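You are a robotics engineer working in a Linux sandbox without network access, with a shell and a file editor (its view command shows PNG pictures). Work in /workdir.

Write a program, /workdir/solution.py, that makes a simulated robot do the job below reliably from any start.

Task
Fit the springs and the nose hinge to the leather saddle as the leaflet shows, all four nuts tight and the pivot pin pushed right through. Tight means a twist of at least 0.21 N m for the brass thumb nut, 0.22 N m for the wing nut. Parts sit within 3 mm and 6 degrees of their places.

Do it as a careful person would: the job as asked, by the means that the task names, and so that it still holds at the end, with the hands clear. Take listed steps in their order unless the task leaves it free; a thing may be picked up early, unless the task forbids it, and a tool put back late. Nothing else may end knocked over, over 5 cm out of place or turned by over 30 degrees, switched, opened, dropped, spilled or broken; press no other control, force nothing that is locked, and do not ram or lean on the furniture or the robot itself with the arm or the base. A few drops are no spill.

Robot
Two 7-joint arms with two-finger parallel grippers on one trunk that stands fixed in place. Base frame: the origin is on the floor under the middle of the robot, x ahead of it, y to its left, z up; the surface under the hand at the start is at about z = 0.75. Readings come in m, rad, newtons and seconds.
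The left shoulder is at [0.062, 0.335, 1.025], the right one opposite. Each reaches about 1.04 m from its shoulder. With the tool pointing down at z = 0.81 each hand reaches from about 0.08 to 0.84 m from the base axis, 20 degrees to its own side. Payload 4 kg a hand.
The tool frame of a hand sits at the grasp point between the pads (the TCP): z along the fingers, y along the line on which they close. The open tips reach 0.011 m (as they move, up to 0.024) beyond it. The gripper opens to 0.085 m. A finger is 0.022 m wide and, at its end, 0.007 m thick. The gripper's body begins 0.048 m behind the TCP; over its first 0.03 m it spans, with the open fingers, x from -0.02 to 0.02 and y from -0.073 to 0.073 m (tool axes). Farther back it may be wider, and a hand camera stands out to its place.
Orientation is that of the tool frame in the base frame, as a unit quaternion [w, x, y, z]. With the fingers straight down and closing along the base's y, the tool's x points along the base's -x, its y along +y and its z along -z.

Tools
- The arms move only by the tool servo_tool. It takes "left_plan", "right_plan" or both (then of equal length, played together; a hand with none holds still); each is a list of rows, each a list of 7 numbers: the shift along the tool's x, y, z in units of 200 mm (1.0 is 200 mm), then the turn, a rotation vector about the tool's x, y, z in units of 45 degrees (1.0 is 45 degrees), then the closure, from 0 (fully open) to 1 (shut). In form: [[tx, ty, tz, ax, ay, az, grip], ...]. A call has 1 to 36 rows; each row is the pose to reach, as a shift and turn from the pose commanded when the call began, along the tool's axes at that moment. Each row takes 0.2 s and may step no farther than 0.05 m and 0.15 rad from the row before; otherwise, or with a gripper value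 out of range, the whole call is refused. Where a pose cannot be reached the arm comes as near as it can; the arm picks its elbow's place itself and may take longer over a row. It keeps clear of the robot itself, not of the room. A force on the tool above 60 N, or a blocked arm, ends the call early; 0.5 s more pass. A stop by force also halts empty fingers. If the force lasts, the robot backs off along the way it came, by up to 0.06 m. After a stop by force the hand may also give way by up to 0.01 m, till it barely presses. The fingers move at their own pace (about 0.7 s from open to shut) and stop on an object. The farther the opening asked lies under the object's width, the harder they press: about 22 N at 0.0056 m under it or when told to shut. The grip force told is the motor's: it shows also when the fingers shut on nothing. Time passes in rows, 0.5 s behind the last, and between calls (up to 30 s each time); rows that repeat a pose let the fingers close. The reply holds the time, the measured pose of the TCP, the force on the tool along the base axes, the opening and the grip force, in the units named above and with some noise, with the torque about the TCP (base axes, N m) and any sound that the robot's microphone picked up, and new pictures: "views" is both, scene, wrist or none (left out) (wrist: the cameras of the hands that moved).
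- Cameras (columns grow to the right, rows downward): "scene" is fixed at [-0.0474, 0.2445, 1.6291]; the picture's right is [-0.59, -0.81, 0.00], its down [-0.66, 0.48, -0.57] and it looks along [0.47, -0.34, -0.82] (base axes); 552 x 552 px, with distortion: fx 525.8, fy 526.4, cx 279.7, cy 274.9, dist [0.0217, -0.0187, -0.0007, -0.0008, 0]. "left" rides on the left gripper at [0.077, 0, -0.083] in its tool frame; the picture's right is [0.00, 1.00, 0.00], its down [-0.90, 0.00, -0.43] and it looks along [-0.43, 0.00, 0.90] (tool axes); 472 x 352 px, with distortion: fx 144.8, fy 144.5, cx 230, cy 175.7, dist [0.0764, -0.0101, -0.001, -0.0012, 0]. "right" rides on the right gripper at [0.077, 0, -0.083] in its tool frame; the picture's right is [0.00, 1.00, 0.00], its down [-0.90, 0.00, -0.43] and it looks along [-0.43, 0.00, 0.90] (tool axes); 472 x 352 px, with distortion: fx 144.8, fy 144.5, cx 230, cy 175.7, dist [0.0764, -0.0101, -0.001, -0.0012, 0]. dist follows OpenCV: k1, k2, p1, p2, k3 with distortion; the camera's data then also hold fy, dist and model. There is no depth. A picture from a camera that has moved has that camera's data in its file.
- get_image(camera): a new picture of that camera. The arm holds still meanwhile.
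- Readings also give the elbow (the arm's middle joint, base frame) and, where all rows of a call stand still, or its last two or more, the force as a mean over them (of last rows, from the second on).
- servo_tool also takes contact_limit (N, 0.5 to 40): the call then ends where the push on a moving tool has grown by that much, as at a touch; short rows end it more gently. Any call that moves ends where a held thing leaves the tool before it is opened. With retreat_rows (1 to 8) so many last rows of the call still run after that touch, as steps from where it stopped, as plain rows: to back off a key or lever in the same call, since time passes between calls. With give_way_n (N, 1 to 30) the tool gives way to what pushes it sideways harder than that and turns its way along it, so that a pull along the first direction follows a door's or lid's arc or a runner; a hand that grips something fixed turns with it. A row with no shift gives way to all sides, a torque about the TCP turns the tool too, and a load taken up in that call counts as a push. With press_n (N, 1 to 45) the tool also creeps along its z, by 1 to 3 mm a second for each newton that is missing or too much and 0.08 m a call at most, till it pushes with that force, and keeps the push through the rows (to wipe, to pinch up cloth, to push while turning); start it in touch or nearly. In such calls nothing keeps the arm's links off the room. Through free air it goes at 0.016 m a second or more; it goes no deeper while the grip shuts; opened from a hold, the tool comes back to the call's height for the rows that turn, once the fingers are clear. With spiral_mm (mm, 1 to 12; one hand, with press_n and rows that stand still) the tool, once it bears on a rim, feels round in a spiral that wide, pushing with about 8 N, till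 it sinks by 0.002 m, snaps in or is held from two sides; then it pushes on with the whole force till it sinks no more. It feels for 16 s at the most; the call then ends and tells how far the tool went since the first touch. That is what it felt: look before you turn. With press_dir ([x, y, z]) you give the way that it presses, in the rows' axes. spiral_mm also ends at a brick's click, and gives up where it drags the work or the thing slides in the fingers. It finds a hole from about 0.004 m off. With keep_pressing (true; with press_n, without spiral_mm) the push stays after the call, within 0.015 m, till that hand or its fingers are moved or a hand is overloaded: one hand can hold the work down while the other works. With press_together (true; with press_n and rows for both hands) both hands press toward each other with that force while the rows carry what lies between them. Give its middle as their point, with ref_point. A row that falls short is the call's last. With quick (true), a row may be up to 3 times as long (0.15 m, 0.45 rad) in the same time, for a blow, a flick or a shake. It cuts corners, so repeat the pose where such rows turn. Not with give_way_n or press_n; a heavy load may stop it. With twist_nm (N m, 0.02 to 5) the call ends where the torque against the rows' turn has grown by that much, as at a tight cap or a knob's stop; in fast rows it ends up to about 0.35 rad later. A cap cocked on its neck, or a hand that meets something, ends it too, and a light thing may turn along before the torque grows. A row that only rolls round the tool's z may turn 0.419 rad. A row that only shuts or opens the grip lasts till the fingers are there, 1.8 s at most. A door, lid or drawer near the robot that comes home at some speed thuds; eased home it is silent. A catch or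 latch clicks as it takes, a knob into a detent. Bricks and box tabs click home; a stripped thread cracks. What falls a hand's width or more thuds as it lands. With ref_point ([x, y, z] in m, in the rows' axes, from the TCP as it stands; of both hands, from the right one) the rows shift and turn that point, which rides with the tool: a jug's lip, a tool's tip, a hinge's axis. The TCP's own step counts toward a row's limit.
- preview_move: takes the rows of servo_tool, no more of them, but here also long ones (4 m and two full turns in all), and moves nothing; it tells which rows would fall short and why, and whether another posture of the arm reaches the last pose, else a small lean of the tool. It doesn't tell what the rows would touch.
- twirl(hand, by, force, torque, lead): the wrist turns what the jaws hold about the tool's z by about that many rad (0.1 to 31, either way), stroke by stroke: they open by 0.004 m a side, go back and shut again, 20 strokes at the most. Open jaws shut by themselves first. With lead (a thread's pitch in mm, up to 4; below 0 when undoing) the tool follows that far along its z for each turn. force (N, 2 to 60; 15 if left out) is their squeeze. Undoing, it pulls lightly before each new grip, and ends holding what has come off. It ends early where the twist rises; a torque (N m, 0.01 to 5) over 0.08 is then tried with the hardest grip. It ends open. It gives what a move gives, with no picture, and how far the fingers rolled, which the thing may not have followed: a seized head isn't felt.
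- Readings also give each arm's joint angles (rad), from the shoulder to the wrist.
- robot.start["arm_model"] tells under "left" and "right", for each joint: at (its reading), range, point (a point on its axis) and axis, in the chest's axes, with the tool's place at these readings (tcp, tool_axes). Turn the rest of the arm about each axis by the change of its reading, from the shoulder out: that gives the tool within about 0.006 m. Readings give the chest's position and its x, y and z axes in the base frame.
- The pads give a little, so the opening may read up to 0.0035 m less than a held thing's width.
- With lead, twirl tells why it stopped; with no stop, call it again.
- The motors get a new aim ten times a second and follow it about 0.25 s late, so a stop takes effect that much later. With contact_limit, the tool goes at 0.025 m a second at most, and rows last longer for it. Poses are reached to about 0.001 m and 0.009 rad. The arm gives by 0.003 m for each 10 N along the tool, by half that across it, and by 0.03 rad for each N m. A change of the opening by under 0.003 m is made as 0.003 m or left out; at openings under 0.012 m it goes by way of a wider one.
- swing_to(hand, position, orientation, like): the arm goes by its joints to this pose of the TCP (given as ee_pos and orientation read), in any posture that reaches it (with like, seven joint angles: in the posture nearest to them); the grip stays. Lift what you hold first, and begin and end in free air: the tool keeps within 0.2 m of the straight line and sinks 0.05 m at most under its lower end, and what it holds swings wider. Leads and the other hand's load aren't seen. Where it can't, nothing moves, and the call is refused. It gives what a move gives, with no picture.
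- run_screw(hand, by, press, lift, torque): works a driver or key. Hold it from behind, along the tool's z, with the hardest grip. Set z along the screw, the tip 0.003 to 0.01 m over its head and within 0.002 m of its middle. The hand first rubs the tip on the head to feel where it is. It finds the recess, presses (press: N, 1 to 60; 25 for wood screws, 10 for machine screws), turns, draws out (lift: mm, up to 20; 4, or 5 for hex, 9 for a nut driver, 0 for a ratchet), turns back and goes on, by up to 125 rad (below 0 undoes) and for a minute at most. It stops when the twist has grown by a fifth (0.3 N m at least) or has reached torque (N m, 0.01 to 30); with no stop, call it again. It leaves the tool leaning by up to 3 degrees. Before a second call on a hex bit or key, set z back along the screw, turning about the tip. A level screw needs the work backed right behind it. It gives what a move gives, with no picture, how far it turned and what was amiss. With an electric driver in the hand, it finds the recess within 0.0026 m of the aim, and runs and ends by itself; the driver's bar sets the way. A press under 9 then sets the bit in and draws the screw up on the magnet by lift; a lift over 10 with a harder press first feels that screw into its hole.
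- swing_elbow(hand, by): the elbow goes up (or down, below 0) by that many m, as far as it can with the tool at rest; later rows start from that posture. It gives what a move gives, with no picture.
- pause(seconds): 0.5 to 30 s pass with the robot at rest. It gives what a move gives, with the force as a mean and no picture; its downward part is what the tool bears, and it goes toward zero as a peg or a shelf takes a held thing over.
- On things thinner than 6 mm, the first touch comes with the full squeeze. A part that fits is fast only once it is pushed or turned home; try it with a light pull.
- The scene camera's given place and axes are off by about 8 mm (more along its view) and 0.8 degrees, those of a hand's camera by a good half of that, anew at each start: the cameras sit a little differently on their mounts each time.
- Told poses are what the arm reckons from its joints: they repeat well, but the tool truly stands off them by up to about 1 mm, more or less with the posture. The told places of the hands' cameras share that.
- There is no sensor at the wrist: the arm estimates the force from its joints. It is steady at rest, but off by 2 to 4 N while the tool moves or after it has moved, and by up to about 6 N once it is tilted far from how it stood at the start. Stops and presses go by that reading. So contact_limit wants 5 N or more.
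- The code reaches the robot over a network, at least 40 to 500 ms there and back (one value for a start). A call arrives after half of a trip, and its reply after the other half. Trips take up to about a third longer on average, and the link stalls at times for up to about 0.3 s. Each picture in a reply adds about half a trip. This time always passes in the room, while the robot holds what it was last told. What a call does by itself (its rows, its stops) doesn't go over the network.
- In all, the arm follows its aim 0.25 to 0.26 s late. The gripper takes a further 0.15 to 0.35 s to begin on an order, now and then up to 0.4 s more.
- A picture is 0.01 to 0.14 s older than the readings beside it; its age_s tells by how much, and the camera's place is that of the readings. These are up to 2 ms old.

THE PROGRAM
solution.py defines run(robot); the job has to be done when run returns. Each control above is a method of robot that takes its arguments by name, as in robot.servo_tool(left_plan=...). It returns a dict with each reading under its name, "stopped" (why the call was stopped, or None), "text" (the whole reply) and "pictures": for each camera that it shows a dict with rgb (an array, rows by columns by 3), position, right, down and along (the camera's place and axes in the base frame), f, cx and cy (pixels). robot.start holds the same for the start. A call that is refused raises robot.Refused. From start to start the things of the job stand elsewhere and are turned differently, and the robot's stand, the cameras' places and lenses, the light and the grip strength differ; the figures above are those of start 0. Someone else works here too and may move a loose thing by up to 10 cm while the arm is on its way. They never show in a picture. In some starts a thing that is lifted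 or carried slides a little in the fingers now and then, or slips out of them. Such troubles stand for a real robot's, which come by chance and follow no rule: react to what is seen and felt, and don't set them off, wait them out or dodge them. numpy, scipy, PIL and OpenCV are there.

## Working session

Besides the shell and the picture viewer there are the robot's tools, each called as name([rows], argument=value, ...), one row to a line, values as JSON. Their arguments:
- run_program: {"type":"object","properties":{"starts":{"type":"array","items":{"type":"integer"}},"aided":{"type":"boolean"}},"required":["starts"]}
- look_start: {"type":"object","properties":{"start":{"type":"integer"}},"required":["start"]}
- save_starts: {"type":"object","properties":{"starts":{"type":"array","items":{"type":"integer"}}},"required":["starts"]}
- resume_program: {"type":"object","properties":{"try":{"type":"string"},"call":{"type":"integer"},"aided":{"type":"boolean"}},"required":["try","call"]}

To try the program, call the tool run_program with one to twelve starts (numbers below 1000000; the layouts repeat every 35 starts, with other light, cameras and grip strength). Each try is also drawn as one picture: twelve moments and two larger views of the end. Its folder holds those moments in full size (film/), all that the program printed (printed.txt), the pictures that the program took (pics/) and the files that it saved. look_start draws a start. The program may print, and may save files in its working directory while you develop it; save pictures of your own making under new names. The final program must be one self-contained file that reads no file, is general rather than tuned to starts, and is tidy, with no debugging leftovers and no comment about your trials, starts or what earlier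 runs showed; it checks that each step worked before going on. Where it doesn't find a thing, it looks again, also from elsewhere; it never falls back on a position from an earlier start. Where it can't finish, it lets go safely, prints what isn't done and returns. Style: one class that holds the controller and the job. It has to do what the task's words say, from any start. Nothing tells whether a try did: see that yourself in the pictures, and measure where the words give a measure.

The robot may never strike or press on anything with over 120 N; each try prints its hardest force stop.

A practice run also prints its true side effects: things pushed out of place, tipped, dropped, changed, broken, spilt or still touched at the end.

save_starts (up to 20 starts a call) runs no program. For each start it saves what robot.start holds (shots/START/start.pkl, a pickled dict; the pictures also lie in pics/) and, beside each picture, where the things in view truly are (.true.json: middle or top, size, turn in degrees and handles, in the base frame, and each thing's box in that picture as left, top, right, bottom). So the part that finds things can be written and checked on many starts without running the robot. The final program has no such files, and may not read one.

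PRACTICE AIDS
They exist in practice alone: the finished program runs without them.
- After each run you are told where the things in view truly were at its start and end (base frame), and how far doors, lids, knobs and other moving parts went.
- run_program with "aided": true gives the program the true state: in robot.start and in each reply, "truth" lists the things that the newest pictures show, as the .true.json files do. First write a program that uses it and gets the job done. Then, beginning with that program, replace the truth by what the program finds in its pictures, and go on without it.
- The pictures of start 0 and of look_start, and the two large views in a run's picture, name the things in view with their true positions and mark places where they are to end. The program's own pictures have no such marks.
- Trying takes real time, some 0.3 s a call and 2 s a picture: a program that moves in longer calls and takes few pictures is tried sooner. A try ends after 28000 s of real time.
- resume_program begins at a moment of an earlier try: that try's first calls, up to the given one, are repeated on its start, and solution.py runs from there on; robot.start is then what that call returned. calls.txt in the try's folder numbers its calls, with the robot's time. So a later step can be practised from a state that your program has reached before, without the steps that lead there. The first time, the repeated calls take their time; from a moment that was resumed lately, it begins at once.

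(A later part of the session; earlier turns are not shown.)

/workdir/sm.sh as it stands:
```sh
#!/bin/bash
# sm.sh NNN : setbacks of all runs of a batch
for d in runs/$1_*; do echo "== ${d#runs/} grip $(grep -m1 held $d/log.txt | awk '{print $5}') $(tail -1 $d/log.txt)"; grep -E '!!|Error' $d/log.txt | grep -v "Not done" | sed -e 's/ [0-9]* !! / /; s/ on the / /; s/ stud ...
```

```bash
cd /workdir; ./sm.sh 041 | head -150
```

```text
== 041_start70 grip 30.9 1279 2690 END real 3857
497 spring right long: spring is no longer where it was.
507 spring right long: spring is nowhere near its last place.
588 spring left long: spring is no longer where it was.
598 spring left long: spring is nowhere near its last place.
651 spring left long: spring is no longer where it was.
661 spring left long: spring is nowhere near its last place.
761 spring cup right long: spring cup seems to have moved.
1182 thumb nut left long: thumb nut on the left long stud does not find the thread.
1279 All parts are fitted and all four nuts are tight.
== 041_start71 grip 25.7 1051 2239 END real 2996
714 spring cup left long: spring cup seems to have moved.
1051 All parts are fitted and all four nuts are tight.
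== 041_start73 grip 40.8 1146 2608 END real 3710
1036 thumb nut left long: thumb nut on the left long stud does not find the thread.
1146 All parts are fitted and all four nuts are tight.
== 041_start75 grip 44.0 915 2057 END real 2902
715 thumb nut right long: thumb nut is no longer where it was.
915 All parts are fitted and all four nuts are tight.
== 041_start77 grip 41.9 1463 3336 END real 3783
114 spacer rear nose: spacer seems to have moved.
126 spacer rear nose: spacer is no longer where it was.
504 wing nut rear nose: wing nut on the rear nose stud does not find the thread.
647 pivot block in the clevis: right hand did not get where it was sent.
1462 Giving up: thumb nut left long could not be fitted.
== 041_start78 grip 27.1 869 1975 END real 2872
869 All parts are fitted and all four nuts are tight.
== 041_start79 grip 21.8 1099 2257 END real 3478
207 wing nut front nose: fingers did not close properly on the wing nut.
516 spring left long: spring slipped out of the fingers.
917 thumb nut right long: right hand did not get where it was sent.
1099 All parts are fitted and all four nuts are tight.
== 041_start80 grip 30.5 522 1375 END real 1489
112 spacer rear nose: spacer seems to have moved.
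130 spacer rear nose: fingers met something beside the spacer.
147 spacer rear nose: fingers did not close properly on the spacer.
169 spacer rear nose: fingers met something beside the spacer.
193 spacer rear nose: fingers did not close properly on the spacer.
240 spacer front nose: spacer seems to have moved.
261 spacer front nose: fingers did not close properly on the spacer.
276 spacer front nose: spacer seems to have moved.
297 spacer front nose: fingers met something beside the spacer.
320 spacer front nose: fingers met something beside the spacer.
342 spacer front nose: fingers met something beside the spacer.
357 spacer front nose: spacer seems to have moved.
377 spacer front nose: fingers met something beside the spacer.
392 spacer front nose: spacer seems to have moved.
409 spacer front nose: fingers met something beside the spacer.
424 spacer front nose: spacer seems to have moved.
447 spacer front nose: fingers met something beside the spacer.
469 spacer front nose: fingers did not close properly on the spacer.
480 1269  SHOVE spacer
480 spacer front nose: there is no way to take the spacer.
500 spacer front nose: fingers met something beside the spacer.
520 spacer front nose: fingers met something beside the spacer.
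521 Giving up: spacer front nose could not be fitted.
== 041_start81 grip 19.9 853 2071 END real 3152
853 All parts are fitted and all four nuts are tight.
== 041_start82 grip 30.4 991 2089 END real 3030
324 wing nut rear nose: wing nut slipped out of the fingers.
775 thumb nut right long: thumb nut slipped out of the fingers.
991 All parts are fitted and all four nuts are tight.
== 041_start83 grip 31.9 1302 2769 END real 3078
218 wing nut front nose: wing nut slipped out of the fingers.
747 cross bar longs: fingers met something beside the cross bar.
763 cross bar longs: fingers met something beside the cross bar.
773 1655  SHOVE cross bar
1301 Giving up: thumb nut left long could not be fitted.
== 041_start85 grip 44.9 1070 2269 END real 3116
200 410  SHOVE wing nut
234 wing nut front nose: wing nut slipped out of the fingers.
739 spring cup left long: spring cup seems to have moved.
749 spring cup left long: spring cup is no longer where it was.
1070 All parts are fitted and all four nuts are tight.
```

```bash
cd /workdir; wc -l src/*.py tail.py; for d in runs/041_*; do echo $d; tail -n 2 $d/log.txt | cut -c1-250; done
```

```text
   213 src/a_geom.py
   147 src/b_parts.py
   166 src/c_arm.py
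   504 src/d_vision.py
   270 src/e_plan.py
   659 src/f_job.py
    95 tail.py
  2054 total
runs/041_start70
1279 2690 !! All parts are fitted and all four nuts are tight.
1279 2690 END real 3857
runs/041_start71
1051 2239 !! All parts are fitted and all four nuts are tight.
1051 2239 END real 2996
runs/041_start73
1146 2608 !! All parts are fitted and all four nuts are tight.
1146 2608 END real 3710
runs/041_start75
915 2057 !! All parts are fitted and all four nuts are tight.
915 2057 END real 2902
runs/041_start77
1463 3336 !! Not done: thumb nut on the left long stud.
1463 3336 END real 3783
runs/041_start78
869 1975 !! All parts are fitted and all four nuts are tight.
869 1975 END real 2872
runs/041_start79
1099 2257 !! All parts are fitted and all four nuts are tight.
1099 2257 END real 3478
runs/041_start80
522 1375 !! Not done: spacer on the front nose stud, nose hinge on the nose studs, wing nut on the front nose stud, wing nut on the rear nose stud, pivot block in the clevis, pivot pin through the clevis, spring on the right long stud, spring on the 
522 1375 END real 1489
runs/041_start81
853 2071 !! All parts are fitted and all four nuts are tight.
853 2071 END real 3152
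runs/041_start82
991 2089 !! All parts are fitted and all four nuts are tight.
991 2089 END real 3030
runs/041_start83
1302 2769 !! Not done: thumb nut on the left long stud.
1302 2769 END real 3078
runs/041_start85
1070 2269 !! All parts are fitted and all four nuts are tight.
1070 2269 END real 3116
```

```bash
cd /workdir; cat src/f_job.py | head -340
```

```text
# ---------------------------------------------------------------- the job

SURVEY = [(-90, 20, -130), (-50, -10, -40), (-70, 50, 60), (-170, 210, 90), (30, 230, 90), (30, 430, 90), (-170, 430, 90)]
CLOSE_UPS = [(-80, 60), (-80, -60), (0, 0)]
PECKS = [0 * X] + [apply(turn(Z, degrees), ring * MM * X) for ring in (1, 2, 3) for degrees in range(0, 360, 60 // ring)]
ATTEMPTS = 16


class SaddleFitter:
    """Drives both arms through the leaflet. A step that goes wrong raises RuntimeError and is then tried anew."""

    def __init__(self, robot):
        self.robot, self.readings = robot, robot.start
        self.setbacks = (RuntimeError, robot.Refused)
        self.seats, self.things, self.decoys, self.outline = leaflet_steps(), [], [], None
        self.arms = [Record(**vars(arm_figures(robot.start, side)), opening=FULL_OPENING, load=None, parked=False,
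                            slipping=False, mount=np.eye(4), grey=np.ones(3), saddle=None) for side in SIDES]
        for arm in self.arms:
            arm.aim = self.measured(arm)

    # ------------------------------------------------------------ single moves

    def reading(self, arm, name):
        return np.array(self.readings[f'{arm.side}_{name}'])

    def joints(self, arm):
        return np.degrees(self.reading(arm, 'joint angles')) * arm.signs

    def measured(self, arm):
        pose = shift(self.reading(arm, 'ee_pos'))
        pose[:3, :3] = Rotation.from_quat(np.roll(self.reading(arm, 'orientation'), -1)).as_matrix()
        return pose

    def take_in(self, arm, reply, aim):
        """Notes a reply and the pose that the hand now holds; returns whether the call ran to its end."""
        self.readings, arm.parked = reply, False
        give = 8 + 0.5 * np.linalg.norm(self.reading(arm, 'contact_force'))
        astray = np.abs(step_between(aim, self.measured(arm))).max() > give
        arm.aim = self.measured(arm) if reply['stopped'] or astray else aim
        arm.slipping = 'left the tool' in (reply['stopped'] or '')
        if arm.slipping:
            self.readings = self.robot.pause(seconds=1)
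        if arm.load and self.reading(arm, 'grip_width') < 2 * MM:
            part, arm.load = arm.load.part, None
            part.pose, part.lost = shift(*arm.aim[:2, 3], TABLE), True
            raise RuntimeError(f'the {part.kind.name} slipped out of the fingers')
        if astray and not reply['stopped']:
            raise RuntimeError(f'the {arm.side} hand did not get where it was sent')
        return not reply['stopped']

    def play(self, arm, steps, openings, **limits):
        rows = [[*(step / [200, 200, 200, 45, 45, 45]).tolist(), float(np.clip(1 - opening / FULL_OPENING, 0, 1))]
                for step, opening in zip(np.array(steps), openings)]
        reply = self.robot.servo_tool(**{f'{arm.side}_plan': rows}, **limits)
        begin, arm.opening = arm.aim, openings[-1]
        arrived = self.take_in(arm, reply, begin @ nudge(steps[-1]))
        if "on the row's line" in (reply['stopped'] or ''):
            way = steps[-1][:3]
            arm.aim = begin @ nudge(steps[-1] * (step_between(begin, arm.aim)[:3] @ way) / max(way @ way, 1e-6))
        return arrived

    def glide(self, arm, step, stride=45, sweep=8, **limits):
        """Makes a step in even rows of at most stride mm and sweep degrees; returns whether nothing stopped it."""
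        begin, step = arm.aim, np.array(step, float)
        count = int(np.ceil(max(np.linalg.norm(step[:3]) / stride, np.linalg.norm(step[3:]) / sweep, 1)))
        for done in range(0, count, 36):
            steps = [np.r_[step_between(arm.aim, begin @ nudge(step * i / count))[:3], step[3:] * (i - done) / count]
                     for i in range(done + 1, min(done + 36, count) + 1)]
            if not self.play(arm, steps, [arm.opening] * len(steps), **limits):
                return False
        return True

    def move(self, arm, pose, stride=20):
        while np.abs(step := step_between(arm.aim, pose)).max() > 0.05 and not self.glide(arm, step, stride):
            if not arm.slipping:
                raise RuntimeError(f'the {arm.side} hand was stopped on its way')

    def push(self, arm, pose, stride=1, force=5):
        """Feels the way to a pose in a straight line; returns how far short of it the hand stays."""
        way, short = unit(pose[:3, 3] - arm.aim[:3, 3]), np.inf
        while True:
            arrived = self.glide(arm, step_between(arm.aim, pose), stride, contact_limit=force)
            before, short = short, (pose[:3, 3] - self.measured(arm)[:3, 3]) @ way
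            if arrived or before - short < 0.3 * MM:
                return short

    def set_opening(self, arm, opening):
        if opening != arm.opening:
            self.play(arm, np.zeros((1, 6)), [opening])
        return self.reading(arm, 'grip_width')

    def roll(self, arm, pose, sense, sweep=23, **limits):
        """Turns the hand about its own axis, in one sense, to the bearing and the height of a pose."""
        change = inverse(arm.aim) @ pose
        degrees = (sense * heading(change[:, 0]) + 55) % 360 - 55
        return degrees < 1 or self.glide(arm, [0, 0, change[2, 3] / MM, 0, 0, sense * degrees], sweep=sweep, **limits)

    def turn_joints(self, arm, joints, pose, splits=3):
        """Goes evenly by the joints, in stages where the curve is too wide for one call; returns whether it got there."""
        try:
            reply = self.robot.swing_to(hand=arm.side, position=pose[:3, 3].tolist(), like=np.radians(joints * arm.signs).tolist(),
                                        orientation=np.roll(Rotation.from_matrix(pose[:3, :3]).as_quat(), 1).tolist())
        except self.robot.Refused:
            halfway = (self.joints(arm) + joints) / 2
            return (splits > 0 and self.turn_joints(arm, halfway, tool_at(arm, halfway), splits - 1)
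                    and self.turn_joints(arm, joints, pose, splits - 1))
        if self.take_in(arm, reply, pose):
            return True
        if arm.slipping:
            return self.turn_joints(arm, joints, pose, splits)
        raise RuntimeError(f'the {arm.side} arm was stopped on its way')

    # ------------------------------------------------------------ getting about

    def scene(self, arm, *but):
        """Everything on the table, where this arm knows it to be."""
        but = [id(thing) for thing in (*but, arm.load and arm.load.part)]
        fitted = [(SADDLE, np.eye(4))] + [(seat.kind, seat.pose) for seat in self.seats if seat.filled]
        return ([thing for thing in self.things if id(thing) not in but and not thing.lost]
                + [Record(kind=part_kind, pose=arm.saddle @ pose, loose=False) for part_kind, pose in fitted])

    def is_clear(self, arm, path, points, margin):
        return all(room_round(pose, self.reading(arm, 'grip_width'), points, arm.load) > margin for pose in path)

    def travel(self, arm, pose, roll_room=0):
        """Takes the hand to a pose; where there is no direct way, the hand is held plumb in between."""
        if self.swing(arm, pose, roll_room):
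            return
        for each in (arm.aim, pose):
            between = reachable(arm, raised(plumb(each), TABLE + 0.25 - each[2, 3]))
            if between is not None:
                self.swing(arm, between)
        if not self.swing(arm, pose, roll_room):
            raise RuntimeError(f'the {arm.side} arm finds no free way')

    def swing(self, arm, pose, roll_room=0):
        """Takes the hand to a pose on the lowest way that clears everything; returns whether there was one."""
        points, step = cloud_of(self.scene(arm)), step_between(arm.aim, pose)
        if (np.linalg.norm(step[:3]) < 200 and np.linalg.norm(step[3:]) < 25 and not roll_room
                and self.is_clear(arm, line(arm.aim, pose, 8), points, 0.02)):
            self.move(arm, pose)
            return True
        for level in np.arange(min(arm.aim[2, 3], pose[2, 3]), TABLE + 0.45, 0.025):
            begin, end = at_level(arm, arm.aim, level), at_level(arm, pose, level, roll_room)
            goal = posture(arm, end, roll_room)
            if goal is None or not self.is_clear(arm, [begin, *line(begin, end, 16)], points, 0.03):
                continue
            self.move(arm, begin, 30)
            if not self.is_clear(arm, [tool_at(arm, each) for each in np.linspace(self.joints(arm), goal, 30)], points, 0.024):
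                continue
            if not self.turn_joints(arm, goal, end):
                return False
            self.move(arm, pose, 12)
            return True
        return False

    def park(self, arm):
        if not arm.parked:
            self.travel(arm, tool_pose([0.33, 0.58 * SIDES[arm.side], TABLE + 0.27], 90 * SIDES[arm.side]))
            arm.parked = True

    def make_room_for(self, arm):
        for other in self.arms:
            if other is not arm:
                self.park(other)

    # ------------------------------------------------------------ looking

    def look(self, arm):
        picture = self.robot.get_image(camera=arm.side)['pictures'][arm.side]
        arm.view = hand_view(picture, arm, self.measured(arm), self.reading(arm, 'grip_width'))
        return arm.view

    def look_from(self, arm, poses):
        """Pictures from the given tool poses, or from as near above them as there is room."""
        self.make_room_for(arm)
        points, views = cloud_of(self.scene(arm)), []
        for pose in poses:
            options = (reachable(arm, raised(pose, lift)) for lift in np.arange(0, 0.25, 0.02))
            pose = next((each for each in options
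                         if each is not None and room_round(each, FULL_OPENING, points) > 0.032), None)
            if pose is not None:
                self.travel(arm, pose)
                self.play(arm, np.zeros((1, 6)), [FULL_OPENING])
                views.append(self.look(arm))
        if not views:
            raise RuntimeError(f'the {arm.side} hand finds no place to look from')
        return views

    def look_at(self, arm, point, height=0.1, spin=0):
        yaw = heading(point - arm.shoulder) + spin
        return self.look_from(arm, [tool_pose(point + height * Z, yaw) @ shift(x * MM, y * MM, 0) for x, y in CLOSE_UPS])

    def look_over(self, arm, stations, spin=0):
        side = SIDES[arm.side]
        return self.look_from(arm, [arm.saddle @ tool_pose([x * MM, y * MM * side, 0.225], (yaw + spin) * side) @ shift(-0.077 * X)
                                    for x, y, yaw in stations])

    def learn_camera(self, arm):
        """Finds how the hand's camera sits and where the saddle is; returns the pictures taken for that."""
        for spin in (0, 30, -30):
            views = self.look_over(arm, SURVEY[:3], spin)
            outcome = calibrate(views, arm.saddle) or calibrate(views, rough_saddle(views))
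            if outcome:
                arm.mount, arm.saddle = outcome
                arm.grey = colour_cast(views, arm.saddle)
                return [hand_view(view.picture, arm, view.tool, view.opening) for view in views]
        raise RuntimeError('the saddle is not to be seen')

    def survey(self):
        """Finds the saddle and all that lies round it."""
        views = [hand_view(self.robot.start['pictures'][arm.side], arm, arm.aim, FULL_OPENING) for arm in self.arms]
        saddle, views = rough_saddle(views), []
        for arm in self.arms:
            arm.saddle = saddle
        for arm in self.arms:
            views += self.learn_camera(arm) + self.look_over(arm, SURVEY[3:])
        self.take_stock(views)
        self.outline = cv2.convexHull(np.float32(cloud_of(self.scene(self.arms[0]))[1:, :2]))[:, 0]

    def take_stock(self, views):
        """Keeps the loose things that are still in their places, and seeks the others on the table and on the saddle."""
        wanted = [LEAFLET, BOARD, BOARD] + [seat.kind for seat in self.seats if not seat.filled]
        earlier, self.things = self.things, [thing for thing in self.things if thing.kind is PEG]
        for thing in earlier:
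            near = best_views(views, middle_of(thing)) or views
            if thing.kind in wanted and not thing.lost and fit(thing.kind, thing.pose, near, [2] * 6).score > 0.25:
                wanted.remove(thing.kind)
                self.things.append(thing)
        known, (x, y) = self.scene(self.arms[0]), self.arms[0].saddle[:2, 3]
        found = search_all(views, (x - 0.35, x + 0.3, y - 0.6, y + 0.6), wanted, known + self.decoys, on_saddle=bool(earlier))
        self.decoys = self.decoys if found else []
        self.things += [thing_at(each.kind, each.pose) for each in found]
        boards = [thing for thing in self.things if thing.kind is BOARD]
        if boards:
            self.things.append(thing_at(RAILS, find_rails(views, boards).pose))

    def survey_again(self, spin):
        views = []
        for arm in self.arms:
            views += self.look_over(arm, SURVEY[:1], spin)
            self.track_saddle(arm, views[-1])
            views += self.look_over(arm, SURVEY[1:], spin)
        self.take_stock(views)

    def track_saddle(self, arm, view):
        """Brings the saddle's pose up to date; a hand that sees too little of it looks again from higher up."""
        before, saddle = arm.saddle, refine_saddle(view, arm.saddle)
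        if saddle is None:
            self.move(arm, at_level(arm, arm.aim, TABLE + 0.27))
            view = self.look(arm)
            saddle = refine_saddle(view, rough_saddle([view]))
        if saddle is None:
            raise RuntimeError('the saddle is not to be seen')
        for each in self.arms:
            each.saddle = saddle @ inverse(before) @ each.saddle

    def locate(self, arm, part, spin):
        """Measures a part and its neighbours from close by; a part that is gone is first sought round its last place."""
        if part.lost:
            views = self.look_at(arm, np.r_[middle_of(part)[:2], TABLE], 0.2, spin)
            found = search_all(views, around(middle_of(part), 0.17), [part.kind], self.scene(arm, part))
            if not found or found[0].score < 0.25:
                self.things = [thing for thing in self.things if thing is not part]
                raise RuntimeError(f'the {part.kind.name} is nowhere near its last place')
            part.pose, part.lost = found[0].pose, False
        views = self.look_at(arm, middle_of(part), 0.1, spin)
        for thing in self.things:
            near = np.linalg.norm(middle_of(thing) - middle_of(part)) < 0.1 + thing.kind.radius
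            if near and thing is not part and (thing.kind.grips or thing.kind is BOARD) and not thing.lost:
                seen = fit(thing.kind, thing.pose, views, (2, 2, 1, 1, 1, 3) if thing.loose else (3, 3, 0.01, 0.01, 0.01, 1))
                thing.pose = seen.pose if seen.score > 0.2 else thing.pose
        others = self.scene(arm, part)
        found = pinpoint(part, [masking(view, [thing for thing in others if thing.kind.grips]) for view in views], others)
        part.lost = found.score < 0.2
        if part.lost:
            self.decoys.append(thing_at(DECOY, shift(middle_of(part))))
            raise RuntimeError(f'the {part.kind.name} is no longer where it was')
        part.steady = part.doubted and np.linalg.norm(middle_of(found) - middle_of(part)) < 5 * MM
        part.pose, part.doubted = found.pose, False

    def is_seated(self, arm, seat, views):
        """Whether pictures show a part at its seat."""
        others = [thing for thing in self.scene(arm) if thing.kind.grips and not thing.loose]
        views = [masking(view, others) for view in views]
        goal = arm.saddle @ seat.pose
        seen = best_spin(seat.kind, goal, views, (1, 1, 2, 3, 3, 3))
        return (seen.score > 0.12 and np.linalg.norm(middle_of(seen) - apply(goal, seat.kind.middle)) < 3 * MM
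                and angle_between(seen.pose[:3, 2], goal[:3, 2]) < 6)

    def look_at_seat(self, seat, spin=0):
        arm = seat.arm
        views = self.look_at(arm, apply(arm.saddle @ seat.pose, seat.kind.middle), 0.1, spin)
        self.track_saddle(arm, max(views, key=lambda view: len(rivets_seen(view, arm.saddle)[0])))
        return views

    def measure_clevis(self, spin):
        """Tightening turns the hinge a little on its studs; the seats in its clevis go along with it."""
        hinge, block, pin = (seat for seat in self.seats if seat.kind in (HINGE, BLOCK, PIN))
        arm = block.arm = self.arm_nearest((self.arms[0].saddle @ block.pose)[:3, 3])
        views = self.look_at_seat(block, spin)
        views = [masking(view, [thing for thing in self.scene(arm) if thing.kind is WING_NUT]) for view in views]
        pivot = arm.saddle @ shift(*np.mean(NOSE_STUDS, 0) * MM, 0)
        seen = max((fit(HINGE, pivot @ turn(Z, yaw) @ inverse(pivot) @ arm.saddle @ hinge.pose, views, (1, 1, 0.5, 0.3, 0.3, 1),
                        (1.5, 1.5, 1.5)) for yaw in range(-2, 3)), key=score_of)
        if seen.score < 0.2:
            raise RuntimeError('the hinge is not to be made out')
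        change = slid(hinge.pose, step_between(arm.saddle @ hinge.pose, seen.pose)[[0, 1, 5]]) @ inverse(hinge.pose)
        for seat in (hinge, block, pin):
            seat.pose = change @ seat.pose

    # ------------------------------------------------------------ handling parts

    def best_plan(self, part, goals_for, seat, favourite, ignored):
        plans = [plan_transfer(arm, part, goals_for(arm), self.scene(arm, part, *ignored), seat) for arm in self.arms]
        return min(filter(None, plans), key=lambda plan: plan.cost + 30 * (plan.arm is not favourite), default=None)

    def plan_for(self, part, seat, favourite, ignored=()):
        """A way to bring a part to its seat or, failing that, to lay it down so that it is handier or out of the way."""
        plan = seat and self.best_plan(part, lambda arm: seat_goals(arm, seat), seat, favourite, ignored)
        if plan:
            return plan
        others, upright = self.scene(favourite, part), stance(part.kind)
        able = [arm for arm in self.arms if seat and reaches_seat(arm, seat, self.scene(arm, part))] or self.arms
        halfway = [(turn(Y, 78), self.arms)] if part.pose[2, 2] < -0.3 and not part.kind.reversible else []
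        for attitude, arms in ((upright, able), (upright, self.arms), *halfway, (part.pose, self.arms)):
            if not plan:
                spots = free_spots(part.kind, others, self.outline, arms, middle_of(part), 0 if seat else 0.1)
                goals = handy_goals(part.kind, resting_goals(part.kind, attitude, spots), others, arms)
                plan = self.best_plan(part, lambda arm: goals, None, favourite, ignored)
        return plan

    def arm_nearest(self, point):
        return min(self.arms, key=lambda arm: np.linalg.norm(point - arm.shoulder))

    def prepare(self, part, seat, spin):
        """Looks at a part with the hand that is to take it, and plans; returns None if no hand can."""
        arm = self.arm_nearest(middle_of(part))
```

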